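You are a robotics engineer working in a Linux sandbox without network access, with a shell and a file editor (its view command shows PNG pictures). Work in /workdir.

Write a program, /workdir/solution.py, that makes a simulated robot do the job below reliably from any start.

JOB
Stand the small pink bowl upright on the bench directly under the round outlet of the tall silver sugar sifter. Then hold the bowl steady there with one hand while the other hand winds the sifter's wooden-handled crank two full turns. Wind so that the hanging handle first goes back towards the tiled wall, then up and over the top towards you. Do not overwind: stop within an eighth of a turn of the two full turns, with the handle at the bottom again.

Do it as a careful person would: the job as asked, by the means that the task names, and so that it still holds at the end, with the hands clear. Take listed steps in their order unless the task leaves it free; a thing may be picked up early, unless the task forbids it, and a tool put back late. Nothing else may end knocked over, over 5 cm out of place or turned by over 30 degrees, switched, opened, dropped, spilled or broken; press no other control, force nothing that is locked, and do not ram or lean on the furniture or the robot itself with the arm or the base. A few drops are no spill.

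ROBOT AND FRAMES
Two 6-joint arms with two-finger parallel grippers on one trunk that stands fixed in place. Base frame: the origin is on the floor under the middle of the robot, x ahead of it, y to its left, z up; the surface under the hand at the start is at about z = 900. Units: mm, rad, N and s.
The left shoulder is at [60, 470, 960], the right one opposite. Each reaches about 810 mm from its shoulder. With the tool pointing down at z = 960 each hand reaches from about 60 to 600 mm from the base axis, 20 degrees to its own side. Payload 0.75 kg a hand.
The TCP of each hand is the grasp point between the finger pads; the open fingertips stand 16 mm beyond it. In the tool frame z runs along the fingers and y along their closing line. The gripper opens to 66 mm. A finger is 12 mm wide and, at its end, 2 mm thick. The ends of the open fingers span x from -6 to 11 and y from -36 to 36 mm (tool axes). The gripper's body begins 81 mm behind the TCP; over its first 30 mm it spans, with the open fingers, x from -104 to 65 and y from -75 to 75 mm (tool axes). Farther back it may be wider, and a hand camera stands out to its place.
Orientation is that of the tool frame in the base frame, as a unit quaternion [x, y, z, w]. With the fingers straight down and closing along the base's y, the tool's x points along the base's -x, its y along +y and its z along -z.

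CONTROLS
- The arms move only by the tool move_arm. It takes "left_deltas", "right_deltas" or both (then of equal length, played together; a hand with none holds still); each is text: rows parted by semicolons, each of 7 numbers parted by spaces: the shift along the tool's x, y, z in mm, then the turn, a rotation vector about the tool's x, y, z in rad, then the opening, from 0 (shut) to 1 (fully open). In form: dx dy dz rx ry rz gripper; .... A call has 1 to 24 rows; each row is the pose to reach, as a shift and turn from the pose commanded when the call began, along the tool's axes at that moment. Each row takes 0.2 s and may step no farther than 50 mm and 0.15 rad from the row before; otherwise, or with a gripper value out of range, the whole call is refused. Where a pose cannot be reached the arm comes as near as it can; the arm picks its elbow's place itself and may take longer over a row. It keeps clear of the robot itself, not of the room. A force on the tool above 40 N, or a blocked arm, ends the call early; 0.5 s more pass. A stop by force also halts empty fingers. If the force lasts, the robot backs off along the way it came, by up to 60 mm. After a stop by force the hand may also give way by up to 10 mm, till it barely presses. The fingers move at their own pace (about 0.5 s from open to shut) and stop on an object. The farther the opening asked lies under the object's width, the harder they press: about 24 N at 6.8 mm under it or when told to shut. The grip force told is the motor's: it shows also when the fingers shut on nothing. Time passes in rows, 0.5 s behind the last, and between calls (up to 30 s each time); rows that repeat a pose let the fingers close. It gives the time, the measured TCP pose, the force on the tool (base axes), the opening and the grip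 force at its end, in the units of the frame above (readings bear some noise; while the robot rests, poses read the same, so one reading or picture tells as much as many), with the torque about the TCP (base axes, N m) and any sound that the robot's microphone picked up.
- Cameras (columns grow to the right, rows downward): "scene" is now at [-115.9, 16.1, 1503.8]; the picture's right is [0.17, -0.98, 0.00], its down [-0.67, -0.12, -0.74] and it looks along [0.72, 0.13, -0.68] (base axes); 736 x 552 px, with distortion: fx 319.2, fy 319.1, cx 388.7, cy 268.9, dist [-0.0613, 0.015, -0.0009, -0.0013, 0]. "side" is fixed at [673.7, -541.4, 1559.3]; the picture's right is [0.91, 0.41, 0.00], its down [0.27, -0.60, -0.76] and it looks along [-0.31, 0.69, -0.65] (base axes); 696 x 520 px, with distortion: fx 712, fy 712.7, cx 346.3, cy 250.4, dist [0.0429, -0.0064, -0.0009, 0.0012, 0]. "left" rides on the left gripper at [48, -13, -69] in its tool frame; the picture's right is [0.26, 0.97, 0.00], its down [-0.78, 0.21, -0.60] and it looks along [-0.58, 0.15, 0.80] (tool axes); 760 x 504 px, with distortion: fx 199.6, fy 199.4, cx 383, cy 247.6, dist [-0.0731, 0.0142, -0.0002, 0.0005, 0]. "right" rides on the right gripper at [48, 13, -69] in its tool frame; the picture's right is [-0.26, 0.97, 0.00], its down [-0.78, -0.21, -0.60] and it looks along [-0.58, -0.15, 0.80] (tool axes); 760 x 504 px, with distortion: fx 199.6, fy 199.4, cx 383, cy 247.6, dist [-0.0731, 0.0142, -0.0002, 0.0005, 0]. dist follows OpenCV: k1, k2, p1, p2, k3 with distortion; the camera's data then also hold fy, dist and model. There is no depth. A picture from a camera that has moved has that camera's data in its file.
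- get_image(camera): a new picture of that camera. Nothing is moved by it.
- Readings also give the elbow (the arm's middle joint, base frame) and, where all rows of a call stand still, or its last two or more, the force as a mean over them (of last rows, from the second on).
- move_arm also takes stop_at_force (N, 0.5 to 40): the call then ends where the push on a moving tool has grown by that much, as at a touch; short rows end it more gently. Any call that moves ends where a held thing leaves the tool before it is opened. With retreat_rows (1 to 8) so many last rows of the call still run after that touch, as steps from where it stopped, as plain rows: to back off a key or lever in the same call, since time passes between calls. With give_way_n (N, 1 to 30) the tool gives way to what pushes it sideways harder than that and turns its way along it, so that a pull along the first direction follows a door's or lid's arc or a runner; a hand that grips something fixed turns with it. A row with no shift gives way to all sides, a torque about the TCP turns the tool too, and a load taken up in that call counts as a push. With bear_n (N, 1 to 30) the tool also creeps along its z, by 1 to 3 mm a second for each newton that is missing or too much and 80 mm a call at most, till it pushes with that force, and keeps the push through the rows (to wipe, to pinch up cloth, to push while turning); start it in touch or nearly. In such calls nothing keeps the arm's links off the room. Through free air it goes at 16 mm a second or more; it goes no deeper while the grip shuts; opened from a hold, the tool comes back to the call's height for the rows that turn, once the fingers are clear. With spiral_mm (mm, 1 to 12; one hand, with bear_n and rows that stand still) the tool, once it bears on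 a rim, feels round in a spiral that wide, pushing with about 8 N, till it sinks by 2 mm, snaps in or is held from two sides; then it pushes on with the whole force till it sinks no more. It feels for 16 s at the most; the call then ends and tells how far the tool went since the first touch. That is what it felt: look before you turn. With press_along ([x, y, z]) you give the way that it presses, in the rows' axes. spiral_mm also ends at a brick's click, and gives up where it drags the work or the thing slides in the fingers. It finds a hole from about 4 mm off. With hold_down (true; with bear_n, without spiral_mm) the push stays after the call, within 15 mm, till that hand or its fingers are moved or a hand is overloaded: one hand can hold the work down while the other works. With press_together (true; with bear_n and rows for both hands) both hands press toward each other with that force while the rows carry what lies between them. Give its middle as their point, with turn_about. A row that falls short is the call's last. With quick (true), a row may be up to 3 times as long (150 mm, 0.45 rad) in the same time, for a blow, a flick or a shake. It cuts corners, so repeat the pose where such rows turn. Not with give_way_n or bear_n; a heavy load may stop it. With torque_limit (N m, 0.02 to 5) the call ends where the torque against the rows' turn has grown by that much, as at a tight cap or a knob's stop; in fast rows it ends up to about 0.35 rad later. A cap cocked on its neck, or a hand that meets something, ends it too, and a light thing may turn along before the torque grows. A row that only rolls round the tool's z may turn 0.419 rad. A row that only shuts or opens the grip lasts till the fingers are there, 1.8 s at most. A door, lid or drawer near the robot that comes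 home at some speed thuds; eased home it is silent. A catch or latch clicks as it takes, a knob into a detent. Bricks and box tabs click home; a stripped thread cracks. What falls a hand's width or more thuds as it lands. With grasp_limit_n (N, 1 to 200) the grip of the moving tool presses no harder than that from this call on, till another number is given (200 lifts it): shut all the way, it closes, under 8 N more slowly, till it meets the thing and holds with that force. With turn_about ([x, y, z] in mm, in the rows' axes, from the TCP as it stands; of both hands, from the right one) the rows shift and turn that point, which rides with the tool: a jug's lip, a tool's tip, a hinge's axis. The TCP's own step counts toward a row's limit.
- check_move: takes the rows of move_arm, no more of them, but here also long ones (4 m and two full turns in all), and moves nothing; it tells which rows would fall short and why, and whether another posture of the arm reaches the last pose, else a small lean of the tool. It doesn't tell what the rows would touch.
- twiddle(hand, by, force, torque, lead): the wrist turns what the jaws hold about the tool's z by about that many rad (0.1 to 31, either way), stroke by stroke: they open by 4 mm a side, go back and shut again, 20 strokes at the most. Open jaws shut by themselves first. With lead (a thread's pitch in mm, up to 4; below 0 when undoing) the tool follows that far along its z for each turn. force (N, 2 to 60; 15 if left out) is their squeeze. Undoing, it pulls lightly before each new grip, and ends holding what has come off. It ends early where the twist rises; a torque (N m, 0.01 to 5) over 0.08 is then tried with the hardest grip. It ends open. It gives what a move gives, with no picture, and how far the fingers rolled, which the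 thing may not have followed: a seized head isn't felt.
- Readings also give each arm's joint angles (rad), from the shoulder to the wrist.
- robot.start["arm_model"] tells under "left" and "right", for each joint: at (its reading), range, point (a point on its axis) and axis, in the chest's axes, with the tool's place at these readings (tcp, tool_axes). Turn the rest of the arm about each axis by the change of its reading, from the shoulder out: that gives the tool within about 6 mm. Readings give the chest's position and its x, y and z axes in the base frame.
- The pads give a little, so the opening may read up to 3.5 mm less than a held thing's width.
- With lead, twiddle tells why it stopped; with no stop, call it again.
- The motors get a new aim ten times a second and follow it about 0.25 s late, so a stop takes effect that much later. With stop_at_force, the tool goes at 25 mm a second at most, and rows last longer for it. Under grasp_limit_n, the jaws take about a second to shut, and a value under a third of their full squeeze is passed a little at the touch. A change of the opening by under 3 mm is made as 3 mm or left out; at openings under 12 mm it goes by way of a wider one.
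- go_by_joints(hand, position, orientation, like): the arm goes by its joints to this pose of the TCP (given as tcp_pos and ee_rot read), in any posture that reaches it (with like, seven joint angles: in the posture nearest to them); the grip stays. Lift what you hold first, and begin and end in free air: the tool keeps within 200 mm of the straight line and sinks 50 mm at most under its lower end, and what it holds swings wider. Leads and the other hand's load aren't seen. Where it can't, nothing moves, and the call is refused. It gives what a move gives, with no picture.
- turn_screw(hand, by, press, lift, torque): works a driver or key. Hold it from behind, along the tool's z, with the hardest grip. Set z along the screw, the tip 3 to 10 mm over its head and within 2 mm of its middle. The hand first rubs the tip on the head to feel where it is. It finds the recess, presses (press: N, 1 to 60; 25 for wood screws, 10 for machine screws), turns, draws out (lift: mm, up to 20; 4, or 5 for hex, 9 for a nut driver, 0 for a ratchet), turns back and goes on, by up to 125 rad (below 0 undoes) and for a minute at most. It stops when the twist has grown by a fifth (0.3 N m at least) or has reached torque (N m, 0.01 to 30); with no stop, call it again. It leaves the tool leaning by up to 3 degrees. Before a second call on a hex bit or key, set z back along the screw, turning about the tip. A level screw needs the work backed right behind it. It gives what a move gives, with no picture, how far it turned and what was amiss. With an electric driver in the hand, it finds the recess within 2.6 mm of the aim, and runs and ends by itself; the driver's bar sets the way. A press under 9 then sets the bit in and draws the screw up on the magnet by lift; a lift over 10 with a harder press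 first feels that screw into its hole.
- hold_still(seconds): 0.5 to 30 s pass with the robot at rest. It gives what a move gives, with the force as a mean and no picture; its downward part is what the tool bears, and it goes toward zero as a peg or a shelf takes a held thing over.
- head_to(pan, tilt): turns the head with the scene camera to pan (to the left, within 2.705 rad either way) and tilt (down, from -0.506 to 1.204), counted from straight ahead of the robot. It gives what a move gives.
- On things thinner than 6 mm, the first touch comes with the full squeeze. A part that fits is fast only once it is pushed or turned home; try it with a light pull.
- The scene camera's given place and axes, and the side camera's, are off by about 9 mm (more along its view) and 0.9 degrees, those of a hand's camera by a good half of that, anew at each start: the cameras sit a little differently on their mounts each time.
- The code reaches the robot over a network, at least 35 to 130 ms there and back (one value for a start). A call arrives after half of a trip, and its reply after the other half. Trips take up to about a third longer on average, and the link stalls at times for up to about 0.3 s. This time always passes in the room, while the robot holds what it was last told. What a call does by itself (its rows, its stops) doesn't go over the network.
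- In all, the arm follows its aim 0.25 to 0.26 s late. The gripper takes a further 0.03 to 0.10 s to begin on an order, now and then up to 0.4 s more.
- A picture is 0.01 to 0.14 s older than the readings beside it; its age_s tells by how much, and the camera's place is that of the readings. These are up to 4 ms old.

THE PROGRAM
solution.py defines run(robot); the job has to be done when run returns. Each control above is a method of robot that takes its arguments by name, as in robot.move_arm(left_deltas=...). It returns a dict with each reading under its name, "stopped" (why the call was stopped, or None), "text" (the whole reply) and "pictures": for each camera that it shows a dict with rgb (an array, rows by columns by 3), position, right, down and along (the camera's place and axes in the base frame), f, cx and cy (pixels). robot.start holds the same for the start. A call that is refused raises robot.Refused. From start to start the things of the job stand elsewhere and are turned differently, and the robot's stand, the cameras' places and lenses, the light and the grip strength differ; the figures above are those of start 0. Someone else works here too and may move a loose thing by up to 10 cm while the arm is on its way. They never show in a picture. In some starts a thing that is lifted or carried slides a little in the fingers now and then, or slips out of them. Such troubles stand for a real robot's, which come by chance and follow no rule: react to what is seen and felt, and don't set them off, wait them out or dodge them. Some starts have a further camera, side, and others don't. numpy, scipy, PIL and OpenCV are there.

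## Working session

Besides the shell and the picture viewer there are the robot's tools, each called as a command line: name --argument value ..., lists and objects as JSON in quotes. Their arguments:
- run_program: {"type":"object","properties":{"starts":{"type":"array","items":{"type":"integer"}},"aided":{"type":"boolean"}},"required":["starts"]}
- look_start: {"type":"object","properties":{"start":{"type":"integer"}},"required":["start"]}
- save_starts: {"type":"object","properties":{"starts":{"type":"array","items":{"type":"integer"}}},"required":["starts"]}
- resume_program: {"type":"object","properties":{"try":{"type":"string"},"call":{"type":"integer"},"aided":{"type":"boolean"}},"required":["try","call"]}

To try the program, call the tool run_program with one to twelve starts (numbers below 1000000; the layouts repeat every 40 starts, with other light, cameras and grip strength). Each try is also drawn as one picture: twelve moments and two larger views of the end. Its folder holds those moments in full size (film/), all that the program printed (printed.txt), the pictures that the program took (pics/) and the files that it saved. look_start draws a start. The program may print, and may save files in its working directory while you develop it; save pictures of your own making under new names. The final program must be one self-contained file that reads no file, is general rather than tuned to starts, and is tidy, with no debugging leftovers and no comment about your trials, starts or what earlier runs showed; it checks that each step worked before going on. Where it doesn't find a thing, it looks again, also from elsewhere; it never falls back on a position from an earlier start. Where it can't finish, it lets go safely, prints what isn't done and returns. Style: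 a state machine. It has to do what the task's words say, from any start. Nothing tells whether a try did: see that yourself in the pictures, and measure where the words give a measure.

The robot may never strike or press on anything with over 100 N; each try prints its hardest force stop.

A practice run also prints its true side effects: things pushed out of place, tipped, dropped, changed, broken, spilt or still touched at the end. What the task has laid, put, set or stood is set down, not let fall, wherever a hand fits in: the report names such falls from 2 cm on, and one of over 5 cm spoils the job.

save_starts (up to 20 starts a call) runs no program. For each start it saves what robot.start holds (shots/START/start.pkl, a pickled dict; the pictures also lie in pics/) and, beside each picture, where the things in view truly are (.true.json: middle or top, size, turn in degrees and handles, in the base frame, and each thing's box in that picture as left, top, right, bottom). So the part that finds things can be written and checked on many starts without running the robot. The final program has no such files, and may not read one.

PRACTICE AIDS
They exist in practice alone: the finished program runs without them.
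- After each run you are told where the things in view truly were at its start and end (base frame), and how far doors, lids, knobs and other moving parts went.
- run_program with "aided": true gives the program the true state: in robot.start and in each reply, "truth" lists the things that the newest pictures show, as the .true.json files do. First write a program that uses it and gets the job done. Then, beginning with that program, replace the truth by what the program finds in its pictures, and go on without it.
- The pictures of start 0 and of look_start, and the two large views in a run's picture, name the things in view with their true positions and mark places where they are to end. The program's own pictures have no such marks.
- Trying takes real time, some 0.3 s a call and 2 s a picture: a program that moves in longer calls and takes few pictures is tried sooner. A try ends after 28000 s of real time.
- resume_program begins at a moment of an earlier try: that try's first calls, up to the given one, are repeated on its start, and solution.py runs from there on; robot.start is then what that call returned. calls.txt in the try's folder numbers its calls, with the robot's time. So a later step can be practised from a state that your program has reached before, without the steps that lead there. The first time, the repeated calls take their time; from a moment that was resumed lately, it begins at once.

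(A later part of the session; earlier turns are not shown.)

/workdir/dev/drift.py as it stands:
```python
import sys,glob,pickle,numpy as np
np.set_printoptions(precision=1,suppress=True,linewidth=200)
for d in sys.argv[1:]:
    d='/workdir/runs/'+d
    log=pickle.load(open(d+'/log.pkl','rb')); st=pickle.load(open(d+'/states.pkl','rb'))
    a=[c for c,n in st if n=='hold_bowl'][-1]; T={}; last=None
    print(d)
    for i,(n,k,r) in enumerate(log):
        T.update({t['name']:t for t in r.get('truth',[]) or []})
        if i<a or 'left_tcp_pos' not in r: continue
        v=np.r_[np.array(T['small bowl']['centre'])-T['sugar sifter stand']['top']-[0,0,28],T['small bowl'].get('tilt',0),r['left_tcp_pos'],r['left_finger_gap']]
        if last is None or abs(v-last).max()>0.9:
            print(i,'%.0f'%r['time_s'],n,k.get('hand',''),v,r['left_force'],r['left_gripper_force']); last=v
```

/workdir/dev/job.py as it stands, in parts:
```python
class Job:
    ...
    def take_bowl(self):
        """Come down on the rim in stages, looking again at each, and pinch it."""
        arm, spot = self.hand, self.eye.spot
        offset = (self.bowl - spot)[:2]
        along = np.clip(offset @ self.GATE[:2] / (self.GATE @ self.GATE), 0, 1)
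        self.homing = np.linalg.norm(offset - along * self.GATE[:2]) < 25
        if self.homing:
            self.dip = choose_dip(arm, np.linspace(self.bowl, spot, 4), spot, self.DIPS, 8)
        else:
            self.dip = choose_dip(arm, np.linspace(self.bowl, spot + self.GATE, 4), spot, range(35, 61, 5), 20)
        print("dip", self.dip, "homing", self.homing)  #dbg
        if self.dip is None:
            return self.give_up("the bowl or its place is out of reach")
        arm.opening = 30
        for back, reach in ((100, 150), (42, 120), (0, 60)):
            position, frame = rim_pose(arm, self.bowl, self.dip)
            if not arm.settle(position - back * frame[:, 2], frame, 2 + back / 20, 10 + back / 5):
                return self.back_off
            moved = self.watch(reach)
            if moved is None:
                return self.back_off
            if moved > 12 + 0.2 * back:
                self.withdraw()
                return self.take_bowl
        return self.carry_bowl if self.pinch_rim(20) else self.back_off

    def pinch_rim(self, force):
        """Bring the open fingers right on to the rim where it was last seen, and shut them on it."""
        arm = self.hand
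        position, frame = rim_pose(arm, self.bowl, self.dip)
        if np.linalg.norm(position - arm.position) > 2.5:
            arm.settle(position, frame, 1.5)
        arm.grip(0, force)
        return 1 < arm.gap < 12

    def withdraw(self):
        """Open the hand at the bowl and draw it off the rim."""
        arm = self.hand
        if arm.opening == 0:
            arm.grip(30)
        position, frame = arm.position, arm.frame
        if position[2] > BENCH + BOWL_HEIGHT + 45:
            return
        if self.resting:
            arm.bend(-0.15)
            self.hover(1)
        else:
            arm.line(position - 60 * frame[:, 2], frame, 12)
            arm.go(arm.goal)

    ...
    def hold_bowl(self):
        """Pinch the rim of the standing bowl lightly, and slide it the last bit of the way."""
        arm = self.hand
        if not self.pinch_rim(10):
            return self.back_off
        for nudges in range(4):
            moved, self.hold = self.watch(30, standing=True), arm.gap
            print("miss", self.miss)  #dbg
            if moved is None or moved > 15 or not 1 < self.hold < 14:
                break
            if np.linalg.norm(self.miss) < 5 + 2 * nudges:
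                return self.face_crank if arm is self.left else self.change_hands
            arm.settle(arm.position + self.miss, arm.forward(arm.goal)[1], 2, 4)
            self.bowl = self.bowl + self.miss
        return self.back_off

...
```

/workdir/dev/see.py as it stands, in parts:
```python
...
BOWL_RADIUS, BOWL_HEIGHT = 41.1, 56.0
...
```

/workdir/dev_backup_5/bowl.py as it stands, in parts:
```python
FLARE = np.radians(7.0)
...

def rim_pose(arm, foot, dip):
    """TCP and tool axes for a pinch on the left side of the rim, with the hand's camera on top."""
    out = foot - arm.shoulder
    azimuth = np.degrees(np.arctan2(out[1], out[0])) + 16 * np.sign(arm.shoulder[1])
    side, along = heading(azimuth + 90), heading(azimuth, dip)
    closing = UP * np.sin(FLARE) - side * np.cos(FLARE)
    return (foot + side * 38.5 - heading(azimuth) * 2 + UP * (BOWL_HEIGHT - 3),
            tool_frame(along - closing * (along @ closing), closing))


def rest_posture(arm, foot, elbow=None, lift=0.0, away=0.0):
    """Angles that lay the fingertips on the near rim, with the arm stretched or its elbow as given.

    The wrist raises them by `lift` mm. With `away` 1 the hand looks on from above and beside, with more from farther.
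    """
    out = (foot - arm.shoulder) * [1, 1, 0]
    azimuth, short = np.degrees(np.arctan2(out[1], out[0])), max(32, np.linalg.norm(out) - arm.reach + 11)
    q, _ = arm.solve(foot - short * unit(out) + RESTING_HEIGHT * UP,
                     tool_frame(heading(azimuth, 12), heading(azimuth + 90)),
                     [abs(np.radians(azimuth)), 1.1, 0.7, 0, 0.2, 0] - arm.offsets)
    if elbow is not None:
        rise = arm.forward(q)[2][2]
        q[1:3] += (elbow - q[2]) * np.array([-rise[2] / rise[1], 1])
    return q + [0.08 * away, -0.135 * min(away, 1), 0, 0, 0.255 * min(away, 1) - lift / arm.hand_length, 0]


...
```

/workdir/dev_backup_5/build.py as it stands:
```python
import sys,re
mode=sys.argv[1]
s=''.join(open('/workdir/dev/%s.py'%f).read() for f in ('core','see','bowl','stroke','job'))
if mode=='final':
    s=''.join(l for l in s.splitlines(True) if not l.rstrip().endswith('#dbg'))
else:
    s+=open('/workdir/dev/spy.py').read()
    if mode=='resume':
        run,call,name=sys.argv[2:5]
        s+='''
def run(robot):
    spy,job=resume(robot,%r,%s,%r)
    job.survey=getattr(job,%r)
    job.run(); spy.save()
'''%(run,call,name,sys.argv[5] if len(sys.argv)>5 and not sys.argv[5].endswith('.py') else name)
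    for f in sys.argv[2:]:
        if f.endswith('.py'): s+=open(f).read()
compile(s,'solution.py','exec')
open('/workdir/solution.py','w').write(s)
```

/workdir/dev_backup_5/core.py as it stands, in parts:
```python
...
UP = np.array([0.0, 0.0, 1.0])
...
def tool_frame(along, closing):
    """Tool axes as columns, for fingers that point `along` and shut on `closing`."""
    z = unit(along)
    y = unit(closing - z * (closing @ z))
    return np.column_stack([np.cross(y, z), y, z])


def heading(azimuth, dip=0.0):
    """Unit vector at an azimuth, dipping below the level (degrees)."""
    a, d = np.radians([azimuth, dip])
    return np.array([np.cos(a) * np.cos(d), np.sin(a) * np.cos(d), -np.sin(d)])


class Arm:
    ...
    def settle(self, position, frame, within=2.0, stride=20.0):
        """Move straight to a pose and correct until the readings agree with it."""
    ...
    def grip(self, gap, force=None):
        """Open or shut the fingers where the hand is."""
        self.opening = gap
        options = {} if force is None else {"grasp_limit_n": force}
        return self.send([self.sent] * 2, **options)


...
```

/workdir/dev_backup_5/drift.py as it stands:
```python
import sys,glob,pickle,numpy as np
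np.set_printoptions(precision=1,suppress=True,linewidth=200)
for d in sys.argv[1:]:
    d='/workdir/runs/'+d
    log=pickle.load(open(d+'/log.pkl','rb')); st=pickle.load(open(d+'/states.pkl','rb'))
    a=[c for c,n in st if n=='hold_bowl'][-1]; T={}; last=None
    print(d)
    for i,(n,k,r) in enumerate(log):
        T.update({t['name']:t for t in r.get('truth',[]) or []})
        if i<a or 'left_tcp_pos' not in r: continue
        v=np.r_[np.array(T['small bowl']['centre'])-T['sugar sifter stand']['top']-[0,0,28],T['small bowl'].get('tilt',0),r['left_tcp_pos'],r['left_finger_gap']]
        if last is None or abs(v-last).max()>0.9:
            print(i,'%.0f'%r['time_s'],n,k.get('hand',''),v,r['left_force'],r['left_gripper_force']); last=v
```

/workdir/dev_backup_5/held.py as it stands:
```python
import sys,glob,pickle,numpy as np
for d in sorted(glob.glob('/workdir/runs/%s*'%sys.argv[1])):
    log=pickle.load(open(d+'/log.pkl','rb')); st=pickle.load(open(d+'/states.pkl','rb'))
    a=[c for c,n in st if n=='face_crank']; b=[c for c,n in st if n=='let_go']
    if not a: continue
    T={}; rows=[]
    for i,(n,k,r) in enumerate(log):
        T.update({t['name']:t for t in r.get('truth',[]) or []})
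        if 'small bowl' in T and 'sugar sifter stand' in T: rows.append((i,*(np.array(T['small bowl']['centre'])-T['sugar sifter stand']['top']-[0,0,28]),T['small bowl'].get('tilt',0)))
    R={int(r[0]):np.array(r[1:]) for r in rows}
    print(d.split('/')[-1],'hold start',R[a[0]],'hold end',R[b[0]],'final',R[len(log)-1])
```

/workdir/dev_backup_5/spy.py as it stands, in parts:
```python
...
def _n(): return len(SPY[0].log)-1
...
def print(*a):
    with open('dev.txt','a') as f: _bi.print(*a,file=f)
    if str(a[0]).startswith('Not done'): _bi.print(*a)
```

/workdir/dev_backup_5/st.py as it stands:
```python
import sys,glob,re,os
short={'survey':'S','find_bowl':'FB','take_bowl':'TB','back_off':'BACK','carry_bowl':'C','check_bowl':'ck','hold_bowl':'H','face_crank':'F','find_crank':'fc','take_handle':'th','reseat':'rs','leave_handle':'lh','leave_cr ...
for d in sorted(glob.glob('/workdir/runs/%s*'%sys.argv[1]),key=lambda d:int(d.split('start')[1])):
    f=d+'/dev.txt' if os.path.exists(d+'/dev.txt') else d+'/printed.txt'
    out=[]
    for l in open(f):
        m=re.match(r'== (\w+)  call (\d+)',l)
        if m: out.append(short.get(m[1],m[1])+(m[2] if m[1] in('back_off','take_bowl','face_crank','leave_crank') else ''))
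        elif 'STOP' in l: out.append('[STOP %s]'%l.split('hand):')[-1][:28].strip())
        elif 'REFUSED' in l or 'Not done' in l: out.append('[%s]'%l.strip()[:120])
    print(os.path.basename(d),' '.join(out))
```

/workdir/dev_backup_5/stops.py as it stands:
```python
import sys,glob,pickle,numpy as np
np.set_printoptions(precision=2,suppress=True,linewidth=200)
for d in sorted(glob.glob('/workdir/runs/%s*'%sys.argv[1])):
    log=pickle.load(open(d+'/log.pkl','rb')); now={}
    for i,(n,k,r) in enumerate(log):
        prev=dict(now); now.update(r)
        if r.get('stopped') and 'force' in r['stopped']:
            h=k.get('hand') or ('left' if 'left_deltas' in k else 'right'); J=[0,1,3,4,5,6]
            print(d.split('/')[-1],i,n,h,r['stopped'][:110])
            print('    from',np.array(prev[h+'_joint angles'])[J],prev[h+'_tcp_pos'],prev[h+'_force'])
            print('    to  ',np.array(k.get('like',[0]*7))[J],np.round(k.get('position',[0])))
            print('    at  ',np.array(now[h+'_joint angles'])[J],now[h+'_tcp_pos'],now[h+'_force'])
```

```bash
cd /workdir; python dev/misses.py 041; python dev/held.py 041; python dev/st.py 041 | sed 's/\[REFUSED[^]]*\]/R/g; s/\[STOP the force[^]]*\]/X/g'; python dev/pinchpos.py 041; python dev/stops.py 041 | cut -c1-130 | grep -v " to  "
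```

```text
041_start1003 C true[ 3. -5.] err[ 0. -0.] t0 c0.61 g30 | H true[ 2. -7.] err[-1.  4.] t1 c0.37 g3 END [ 2. -9.]
041_start1044 C true[ 4. -4.] err[-0. -1.] t0 c0.62 g30 | H true[ 5. -6.] err[-1. -2.] t1 c0.32 g7 | H true[-2.  1.] err[-1. -0.] t1 c0.34 g7 END [-6.  4.]
041_start1048 C true[ 1. 14.] err[-0.  1.] t0 c0.60 g30 | C true[ 0. -5.] err[-1. -1.] t0 c0.62 g30 | C true[1. 1.] err[-0.  1.] t0 c0.62 g30 | H true[ 0. -1.] err[-1. -2.] t4 c0.38 g11 END [-4.  2.]
041_start1058 C true[ 3. -6.] err[-2. -0.] t0 c0.61 g30 | H true[ 1. -7.] err[-2.  1.] t2 c0.36 g7 | H true[ 1. -1.] err[-2.  0.] t2 c0.34 g6 END [1. 2.]
041_start1072 C true[-1. -4.] err[-0. -1.] t0 c0.60 g30 | H true[ 0. -7.] err[-2.  0.] t5 c0.33 g8 | H true[-3. -2.] err[-0.  2.] t3 c0.31 g7 END [-1.  5.]
041_start1076 C true[-12.  -6.] err[-1. -0.] t0 c0.70 g30 | C true[-4. -2.] err[-1. -0.] t0 c0.66 g30 | C true[-7.  3.] err[-1. -1.] t0 c0.68 g30 | H true[-8.  1.] err[-0. -0.] t2 c0.41 g10 | H true[-1. -1.] err[-1. -1.] t2 c0.36 g10 END [-3.  4.]
041_start1100 C true[ 0. -2.] err[-1. -1.] t0 c0.61 g30 | H true[ 0. -4.] err[-0.  0.] t5 c0.32 g10 | C true[-15.   0.] err[-1. -1.] t0 c0.66 g31 | C true[-6. -5.] err[-1. -1.] t0 c0.68 g30 | H true[-4. -9.] err[-4.  5.] t8 c0.32 g10 | H true[-1. -8.] err[-6.  4.] t8 c0.33 g7 | H true[ 3. -2.] err[-5. 11.] t12 c0.34 g6 END [ 1. -8.]
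041_start1103 C true[-4.  2.] err[-0. -0.] t0 c0.62 g30 | H true[-4.  0.] err[-1. -3.] t3 c0.36 g10 | H true[0. 2.] err[-0.  1.] t2 c0.38 g9 END [-8. 10.]
041_start1111 C true[-1. -6.] err[-1.  2.] t0 c0.64 g66 | H true[ 1. -7.] err[-3.  3.] t4 c0.55 g66 END [ 1. -5.]
041_start1113 C true[2. 0.] err[-2. -0.] t0 c0.64 g31 | H true[ 3. -2.] err[0. 0.] t4 c0.37 g11 | C true[-6.  2.] err[-2.  2.] t0 c0.59 g30 | H true[-8.  2.] err[-1.  1.] t2 c0.33 g10 | H true[-6.  4.] err[-2.  1.] t6 c0.39 g8 | H true[ 0. -1.] err[-4.  8.] t7 c0.32 g8 END [-3.  1.]
free 17 [-0.9 -0.1] [0.7 1. ] 3.1400636936215163
pinched 21 [-1.8  1.6] [1.6 3.2] 11.76860229593982
041_start1003 hold start [-2.  7.  0.  1.] hold end [-2.  8.  0.  0.] final [-2.  9.  0.  0.]
041_start1044 hold start [ 2. -1.  0.  1.] hold end [ 5. -3.  1.  4.] final [ 6. -4.  0.  0.]
041_start1048 hold start [0. 1. 1. 4.] hold end [3. 0. 2. 6.] final [ 4. -2.  0.  0.]
041_start1058 hold start [-1.  1.  0.  2.] hold end [-2. -3.  1.  3.] final [-1. -2.  0.  0.]
041_start1072 hold start [3. 2. 1. 3.] hold end [-1. -4.  1.  4.] final [ 1. -5.  0.  0.]
041_start1076 hold start [1. 1. 1. 2.] hold end [ 1. -2.  1.  4.] final [ 3. -4.  0.  0.]
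041_start1100 hold start [0. 4. 2. 5.] hold end [-3.  3.  5. 14.] final [-1.  8.  0.  0.]
041_start1103 hold start [ 0. -2.  1.  2.] hold end [ 5. -8.  2.  7.] final [  8. -10.   0.   0.]
041_start1111 hold start [0. 6. 0. 1.] hold end [0. 6. 0. 1.] final [-1.  5.  0.  0.]
041_start1113 hold start [-3.  2.  1.  4.] hold end [-1.  1.  3.  7.] final [ 3. -1.  0.  0.]
041_start1003 S FB TB20 C X ck H F47 fc th lh74 X fc th lh90 fc th lh106 fc HUB HUB HUB HUB lh172 fc th lh192 fc th rs lh227 fc th rs lh253 fc HUB HUB HUB HUB lh321 fc R th lh340 fc th rs lh376 fc th rs lh394 fc END
041_start1044 S FB TB22 TB28 C ck TB47 C ck H F83 fc th X lh121 fc th lh173 fc th lh210 fc END
041_start1048 S FB TB20 C ck TB38 C ck TB63 C ck H BACK92 TB96 C ck H F117 fc th lh153 fc th lh166 fc th lh186 fc th lh235 fc th lh271 fc th lh307 fc END
041_start1058 S FB TB20 C ck TB39 C ck H F77 fc th lh113 fc th rs X X lh170 fc th rs lh204 fc th X lh224 fc th lh238 fc END
041_start1072 S FB TB22 BACK26 TB29 C ck TB50 C ck H F88 fc th lh121 fc th lh156 fc th rs lh191 fc th X lh216 fc th lh245 fc th lh283 fc END
041_start1076 S FB TB20 C ck TB42 C ck TB63 C ck H BACK84 TB88 C ck H F113 fc th lh147 fc th rs lh205 fc th rs lh247 fc END
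041_start1100 S FB TB20 C ck TB37 C ck H F60 fc th lh88 X fc th lh104 fc HUB HUB HUB HUB HUB HUB HUB HUB HUB HUB HUB lh270 fc R th lh289 fc th lh328 fc th lh342 fc HUB HUB HUB HUB HUB HUB HUB HUB HUB HUB HUB lh505 fc R th lh524 fc th lh543 fc ck TB552 C ck H F587 fc th lh609 fc END
041_start1103 S FB TB17 C X X ck H F52 fc th lh79 fc th lh98 fc th lh113 fc HUB HUB HUB HUB lh178 fc R th lh200 fc th rs [STOP the held thing left the too] lh232 fc th rs lh259 fc HUB HUB HUB HUB lh325 fc th lh344 fc th rs lh379 fc th rs lh402 fc END
041_start1111 S FB TB24 C ck TB43 C ck H change_hands rest_on_bowl F107 fc th lh138 fc th rs lh195 fc th rs lh236 fc END
041_start1113 S FB TB17 C ck H F43 fc th lh70 fc th lh85 fc HUB HUB HUB HUB lh152 fc R th lh171 fc th lh211 fc th lh225 fc HUB HUB HUB HUB lh293 fc R th lh312 fc th lh341 fc ck H F358 fc th rs lh377 fc END
041_start1003 41 l dip 36 along -4 across -3 up 12 rot [-1.  1.  0.] gap 30.2 shift [0. 0. 0.] tilt 0 endgap 3.4
041_start1044 74 l dip 42 along -7 across -0 up 3 rot [-0.  0.  0.] gap 30.3 shift [-1.  0.  0.] tilt 0 endgap 6.0
041_start1048 89 l dip 36 along -5 across -4 up 7 rot [-1. -0.  0.] gap 30.1 shift [0. 0. 0.] tilt 0 endgap 9.9
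041_start1048 113 l dip 42 along -5 across -3 up 1 rot [-0. -0.  0.] gap 29.8 shift [0. 0. 0.] tilt 0 endgap 9.9
041_start1058 69 l dip 42 along -5 across -4 up 11 rot [-0.  1.  0.] gap 30.2 shift [0. 0. 0.] tilt 0 endgap 4.9
041_start1072 79 l dip 42 along -2 across -2 up 9 rot [-0. -0.  0.] gap 30.2 shift [0. 0. 0.] tilt 0 endgap 6.5
041_start1076 80 l dip 36 along -15 across -4 up 7 rot [-0. -0.  1.] gap 30.0 shift [0. 0. 0.] tilt 0 endgap 8.7
041_start1076 106 l dip 36 along -10 across -5 up 5 rot [-0. -0.  0.] gap 30.4 shift [0. 0. 0.] tilt 0 endgap 8.7
041_start1100 56 l dip 36 along -3 across -1 up 3 rot [-1. -0.  0.] gap 30.4 shift [0. 0. 0.] tilt 0 endgap 6.0
041_start1100 573 l dip 36 along -8 across -6 up 8 rot [-0. -0.  0.] gap 29.6 shift [0. 1. 0.] tilt 0 endgap 6.0
041_start1103 42 l dip 36 along -9 across -6 up 7 rot [-1.  1. -0.] gap 30.4 shift [0. 0. 0.] tilt 0 endgap 6.7
041_start1111 61 r dip 36 along -8 across -5 up 7 rot [-0. -0.  1.] gap 29.9 shift [0. 0. 0.] tilt 0 endgap 30.2
041_start1113 39 l dip 36 along -12 across -2 up 7 rot [ 0. -1.  0.] gap 30.6 shift [0. 0. 0.] tilt 0 endgap 7.7
041_start1113 348 l dip 36 along -7 across -1 up 4 rot [-1.  0. -0.] gap 30.1 shift [0. 0. 0.] tilt 0 endgap 7.7
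041_start1003 33 move_arm left stopped in row 1 (left hand): the force on the tool passed its limit at 40 N (the readings are from
    from [ 0.57  0.91  0.7  -0.3   0.58 -2.7 ] [697.2, 99.4, 975.3] [7.1, -5.0, 4.2]
    at   [ 0.57  0.91  0.74 -0.3   0.57 -2.7 ] [694.0, 102.6, 960.8] [-22.6, 15.5, -4.8]
041_start1003 75 move_arm right stopped in row 2 (right hand): the force on the tool passed its limit at 40 N (the readings are fr
    from [0.54 1.15 0.38 0.02 0.06 1.56] [743.3, -58.1, 1035.8] [-27.3, -8.6, -15.7]
    at   [0.53 1.16 0.37 0.02 0.02 1.56] [750.8, -69.8, 1038.8] [18.2, 7.0, -0.1]
041_start1044 99 go_by_joints right stopped (right hand): the force on the tool passed its limit at 40 N (the readings are from af
    from [0.57 0.89 0.53 0.42 1.12 1.98] [590.6, -42.7, 1000.1] [-1.1, -0.8, -8.4]
    at   [0.57 0.87 0.54 0.42 1.11 1.98] [590.7, -42.9, 1010.8] [-2.0, -2.3, -0.6]
041_start1058 143 move_arm right stopped in row 1 (right hand): the force on the tool passed its limit at 40 N (the readings are f
    from [0.59 0.91 0.42 0.4  1.14 1.92] [587.8, -27.9, 1025.7] [-33.5, -17.3, -6.3]
    at   [0.59 0.92 0.42 0.4  1.15 1.92] [589.4, -29.6, 1023.3] [-16.8, -10.8, -8.4]
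041_start1058 145 move_arm right stopped in row 1 (right hand): the force on the tool passed its limit at 40 N (the readings are f
    from [0.6  0.87 0.43 0.41 1.18 1.96] [577.5, -28.8, 1046.3] [14.3, 10.5, -0.7]
    at   [0.6  0.86 0.44 0.41 1.17 1.96] [576.8, -29.3, 1047.1] [-27.5, -18.1, -7.6]
041_start1058 223 go_by_joints right stopped (right hand): the force on the tool passed its limit at 40 N (the readings are from a
    from [0.59 0.92 0.45 0.4  1.07 1.87] [600.5, -28.4, 1017.2] [-20.6, -7.7, -0.2]
    at   [0.58 0.95 0.44 0.4  1.   1.81] [616.9, -28.5, 1008.6] [-27.9, -16.4, -4.6]
041_start1072 215 go_by_joints right stopped (right hand): the force on the tool passed its limit at 40 N (the readings are from a
    from [0.58 1.1  0.36 0.11 0.07 1.53] [719.5, -31.2, 1083.4] [9.6, 0.4, -7.4]
    at   [ 0.59  1.12  0.36  0.09 -0.01  1.5 ] [720.8, -30.0, 1082.3] [20.0, 0.5, 1.3]
041_start1100 90 go_by_joints right stopped (right hand): the force on the tool passed its limit at 40 N (the readings are from af
    from [ 0.53  1.16  0.36 -0.02  0.04  1.62] [747.9, -64.7, 1038.7] [-10.2, -9.0, -6.7]
    at   [0.53 1.12 0.36 0.05 0.23 1.65] [741.8, -65.8, 1035.1] [15.0, 6.0, 2.6]
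041_start1103 33 move_arm left stopped in row 1 (left hand): the force on the tool passed its limit at 40 N (the readings are from
    from [ 0.55  0.95  0.64 -0.24  0.65 -2.66] [703.1, 113.9, 960.8] [-30.6, 19.3, -5.2]
    at   [ 0.55  0.93  0.68 -0.25  0.63 -2.64] [698.5, 111.8, 957.6] [-18.9, 11.4, -3.6]
041_start1103 34 move_arm left stopped in row 1 (left hand): the force on the tool passed its limit at 40 N (the readings are from
    from [ 0.55  0.93  0.68 -0.25  0.63 -2.64] [698.5, 111.8, 957.6] [-18.9, 11.4, -3.6]
    at   [ 0.55  0.91  0.7  -0.27  0.62 -2.62] [700.0, 113.3, 972.5] [-8.1, 5.3, 1.3]
```

```bash
cd /workdir && sed -i "s/if n=='hold_bowl'\]\[-1\]/if n=='hold_bowl'][0]/" dev/drift.py && python dev/drift.py 040_start1003 | awk '$1>68 && $1<200' | cut -c1-140; grep -n "gap" runs/040_start1003/dev.txt | sed -n 10,30p | cut -c1-150
```

```text
69 101 move_arm  [ -2.    0.    1.    2.  688.   98.  959.8   9. ] [-2.1, 1.4, -10.4] 17.9
70 102 move_arm  [  0.    0.    0.    0.  688.9  97.9 966.3  30. ] [-2.2, 1.6, -9.2] 0.1
72 107 move_arm  [  3.   -3.    1.    2.  689.4  99.  968.5   4.8] [-6.0, 4.8, -2.0] 10.4
77 114 go_by_joints right [  4.   -3.    1.    2.  689.6  99.  969.    4.8] [-4.9, 4.3, -2.6] 9.9
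82 120 go_by_joints right [  5.   -3.    1.    2.  689.6  99.3 969.2   4.8] [-2.8, 2.0, -9.2] 9.6
89 128 go_by_joints right [  6.   -3.    1.    2.  689.8  99.4 969.4   4.6] [-2.8, 2.0, -6.5] 9.2
95 138 go_by_joints right [  7.   -3.    1.    2.  689.9  99.6 969.5   4.5] [-2.7, 1.2, -7.2] 8.4
110 157 go_by_joints right [  8.   -3.    1.    2.  690.1  99.8 969.7   4.3] [4.4, -1.9, -6.5] 8.3
113 162 go_by_joints right [  8.   -3.    0.    2.  690.1  99.8 969.7   4.3] [3.9, -2.4, -5.3] 8.2
117 168 go_by_joints right [  9.   -3.    0.    2.  690.1  99.9 969.8   4.3] [3.8, -2.4, -6.3] 8.3
120 172 move_arm  [  9.   -4.    0.    2.  690.2  99.9 969.8   4.2] [4.3, -3.0, -6.1] 8.3
127 180 go_by_joints right [ 10.   -4.    0.    2.  690.2  99.9 969.9   4.1] [4.4, -2.9, -7.1] 7.8
135 191 move_arm  [ 11.   -4.    1.    2.  690.3  99.8 970.1   3.8] [16.1, -11.6, -4.2] 9.7
142 200 go_by_joints right [ 12.   -4.    0.    2.  690.4  99.7 970.1   3.6] [16.2, -11.0, -3.0] 9.0
144 203 go_by_joints right [ 12.   -5.    0.    0.  690.2 100.2 969.7   1. ] [-19.1, 14.6, -3.8] 0.0
164 230 move_arm  [ 12.   -5.    0.    0.  689.8 100.5 969.3  30. ] [-18.9, 14.4, -4.3] 0.1
166 234 move_arm  [ 12.   -5.    0.    0.  690.2  99.  971.1   0. ] [-1.2, 1.3, -0.7] 0.1
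168 237 move_arm  [ 12.   -5.    0.    0.  690.2  99.  971.1  30. ] [-1.3, 1.0, -0.2] 0.0
169 239 move_arm  [  9.    1.    0.    0.  645.8 117.3 987.1  30. ] [22.8, -15.6, -1.1] 0.0
170 240 go_by_joints left [  9.    1.    0.    0.  642.8 115.7 996.6  30. ] [22.6, -16.0, -1.3] 0.1
172 242 move_arm  [   9.     1.     0.     0.   627.6  127.1 1005.3   30. ] [19.5, -13.5, -1.7] 0.1
173 243 move_arm  [   9.     1.     0.     0.   628.8  128.9 1011.7   30. ] [-0.5, -0.1, -9.3] 0.1
175 247 move_arm  [  9.    1.    0.    0.  672.3 112.7 979.6  30. ] [-22.0, 15.6, -2.5] 0.0
177 250 move_arm  [  9.    1.    0.    0.  703.3 101.1 957.2  30. ] [-28.3, 19.4, -1.4] 0.0
180 254 move_arm  [  9.    5.    2.    6.  703.8 100.4 955.9   7.1] [-25.9, 17.2, 1.2] 19.8
181 256 move_arm  [ 14.    5.   12.    6.  705.  101.8 969.7   5.7] [0.8, -2.3, -2.4] 19.0
183 259 move_arm  [  7.    6.    7.    6.  697.7 102.3 964.7   5.7] [-28.2, 18.3, -4.7] 19.1
184 260 move_arm  [  0.    7.   20.    7.  690.4 103.2 977.1   5.7] [31.4, -21.2, -1.3] 19.0
185 260 move_arm  [ -3.    6.   13.    7.  687.2 101.9 969.7   5.7] [31.4, -21.4, -2.9] 18.7
187 263 move_arm  [ -4.    8.   13.    7.  685.4 104.4 969.6   5.7] [28.9, -22.4, -2.5] 18.9
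189 266 move_arm  [ -4.    9.   11.    7.  685.8 104.7 968.3   5.7] [-0.5, 0.2, 3.8] 19.3
190 267 move_arm  [ -4.    9.    6.    7.  685.8 104.7 963.    5.7] [5.0, -3.7, 4.7] 18.7
191 268 move_arm  [  0.    7.    0.    0.  685.5 104.2 961.7  29.7] [7.8, -7.2, 4.8] 0.0
193 273 move_arm  [  0.    7.    0.    2.  686.5 105.2 962.3   3.6] [1.5, 0.6, 2.5] 10.2
29:  41 bowl [684.  71. 940.] tilt 2 clear 0.39 pink 0.80 | tilt 10 err [-4. -3.  5.] | gap 5.5
32:  44 bowl [688.  76. 936.] tilt 2 clear 0.71 pink 0.78 | tilt 0 err [-5.  1.  8.] | gap 30.4
36:  46 bowl [687.  76. 937.] tilt 0 clear 0.43 pink 0.78 | tilt 0 err [-6.  1.  9.] | gap 0.0
40:  50 bowl [689.  76. 936.] tilt 4 clear 0.65 pink 0.79 | tilt 0 err [-4.  1.  8.] | gap 30.0
44:  53 bowl [689.  76. 933.] tilt 2 clear 0.67 pink 0.79 | tilt 0 err [-4.  1.  5.] | gap 30.0
46:  56 bowl [688.  76. 935.] tilt 2 clear 0.64 pink 0.83 | tilt 0 err [-5.  1.  7.] | gap 30.0
48:  58 bowl [689.  76. 935.] tilt 2 clear 0.66 pink 0.74 | tilt 0 err [-4.  1.  7.] | gap 30.0
51:  61 bowl [695.  77. 944.] tilt 3 clear 0.51 pink 0.73 | tilt 2 err [-4.  0.  6.] | gap 9.0
55:  66 bowl [685.  70. 948.] tilt 4 clear 0.46 pink 0.77 | tilt 3 err [-4.  1.  5.] | gap 9.0
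58:  71 bowl [685.  72. 935.] tilt 2 clear 0.59 pink 0.73 | tilt 0 err [-5.  2.  7.] | gap 30.0
62:  73 bowl [688.  68. 936.] tilt 0 clear 0.43 pink 0.74 | tilt 2 err [-5.  1.  7.] | gap 4.8
71:       phase 30 lag 13 open 0 gap 20.3 | handle y -110 side -2.4 depth 6.7 | f [ 3.  5. -0.] q [ 56. 112.  36.  17.  33. 158.]
73:       phase 61 lag 36 open 31 gap 33.5 | handle y -129 side -9.6 depth 18.3 | f [-30. -14. -12.] q [ 54. 116.  37.   1.   6. 157.]
81:       phase 42 lag 16 open 0 gap 20.9 | handle y -116 side -1.9 depth 4.7 | f [ 5.  5. -2.] q [ 55. 114.  36.  10.  22. 157.]
83:       phase 61 lag 30 open 31 gap 31.6 | handle y -135 side -7.8 depth 15.7 | f [ 31.  15. -10.] q [ 53. 117.  37.   1.   2. 155.]
91:       phase 60 lag 13 open 31 gap 30.7 | handle y -122 side -4.8 depth -8.8 | f [12.  1. -3.] q [ 53. 116.  35.   8.   4. 150.]
98:   hub gap 21.8 force 34
106:  165 bowl [697.  67. 935.] tilt 1 clear 0.63 pink 0.76 | tilt 0 err [-5.  2.  7.] | gap 30.0
110:  167 bowl [696.  66. 936.] tilt 0 clear 0.39 pink 0.76 | tilt 0 err [-6.  1.  8.] | gap 0.0
114:  171 bowl [695.  73. 934.] tilt 2 clear 0.65 pink 0.82 | tilt 0 err [-4.  2.  6.] | gap 30.0
118:  174 bowl [695.  72. 933.] tilt 2 clear 0.65 pink 0.79 | tilt 0 err [-4.  1.  5.] | gap 30.0
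```

```bash
cd /workdir && python - <<'E'
s=open('dev/job.py').read()
a=s.index("    def pinch_rim"); b=s.index("    def withdraw")
s=s[:a]+'''    def pinch_rim(self, force, back=0):
        """Bring the open fingers on to the rim where it was last seen, or `back` mm less deep, and shut them."""
        arm = self.hand
        if arm.opening == 0:
            arm.grip(30)
        position, frame = rim_pose(arm, self.bowl, self.dip, back)
        if np.linalg.norm(position - arm.position) > 2.5:
            arm.settle(position, frame, 1.5)
        arm.grip(0, force)
        return 1 < arm.gap < 12

'''+s[b:]
old='''            position, frame = rim_pose(arm, self.bowl, self.dip)
            if not arm.settle(position - back * frame[:, 2], frame, 2 + back / 20, 10 + back / 5):
'''
new='''            if not arm.settle(*rim_pose(arm, self.bowl, self.dip, back), 2 + back / 20, 10 + back / 5):
'''
assert old in s
s=s.replace(old,new)
old='''        """Pinch the rim of the standing bowl lightly, and slide it the last bit of the way."""
        arm = self.hand
        if not self.pinch_rim(10):
            return self.back_off
'''
new='''        """Pinch the rim of the standing bowl lightly, and slide it the last bit of the way.

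        Only the fingertips take it: deeper in, they would span a chord of the rim and slowly squeeze it out.
        """
        arm = self.hand
        for back in (8, 12, 15):
            self.pinch_rim(10, back)
            print("   hold back %d gap %.1f call %d" % (back, arm.gap, _n()))  #dbg
            if arm.gap < 5:
                break
'''
assert old in s
s=s.replace(old,new)
open('dev/job.py','w').write(s)
s=open('dev/bowl.py').read()
a=s.index("def rim_pose"); b=s.index("def rest_posture")
s=s[:a]+'''def rim_pose(arm, foot, dip, back=0.0):
    """TCP and tool axes for a pinch on the left side of the rim, or `back` mm short of it, the camera on top."""
    out = foot - arm.shoulder
    azimuth = np.degrees(np.arctan2(out[1], out[0])) + 16 * np.sign(arm.shoulder[1])
    side, along = heading(azimuth + 90), heading(azimuth, dip)
    closing = UP * np.sin(FLARE) - side * np.cos(FLARE)
    frame = tool_frame(along - closing * (along @ closing), closing)
    return foot + side * 38.5 - heading(azimuth) * 2 + UP * (BOWL_HEIGHT - 3) - back * frame[:, 2], frame


'''+s[b:]
open('dev/bowl.py','w').write(s)
E
python dev/build.py dev
```

```text
(no output)
```

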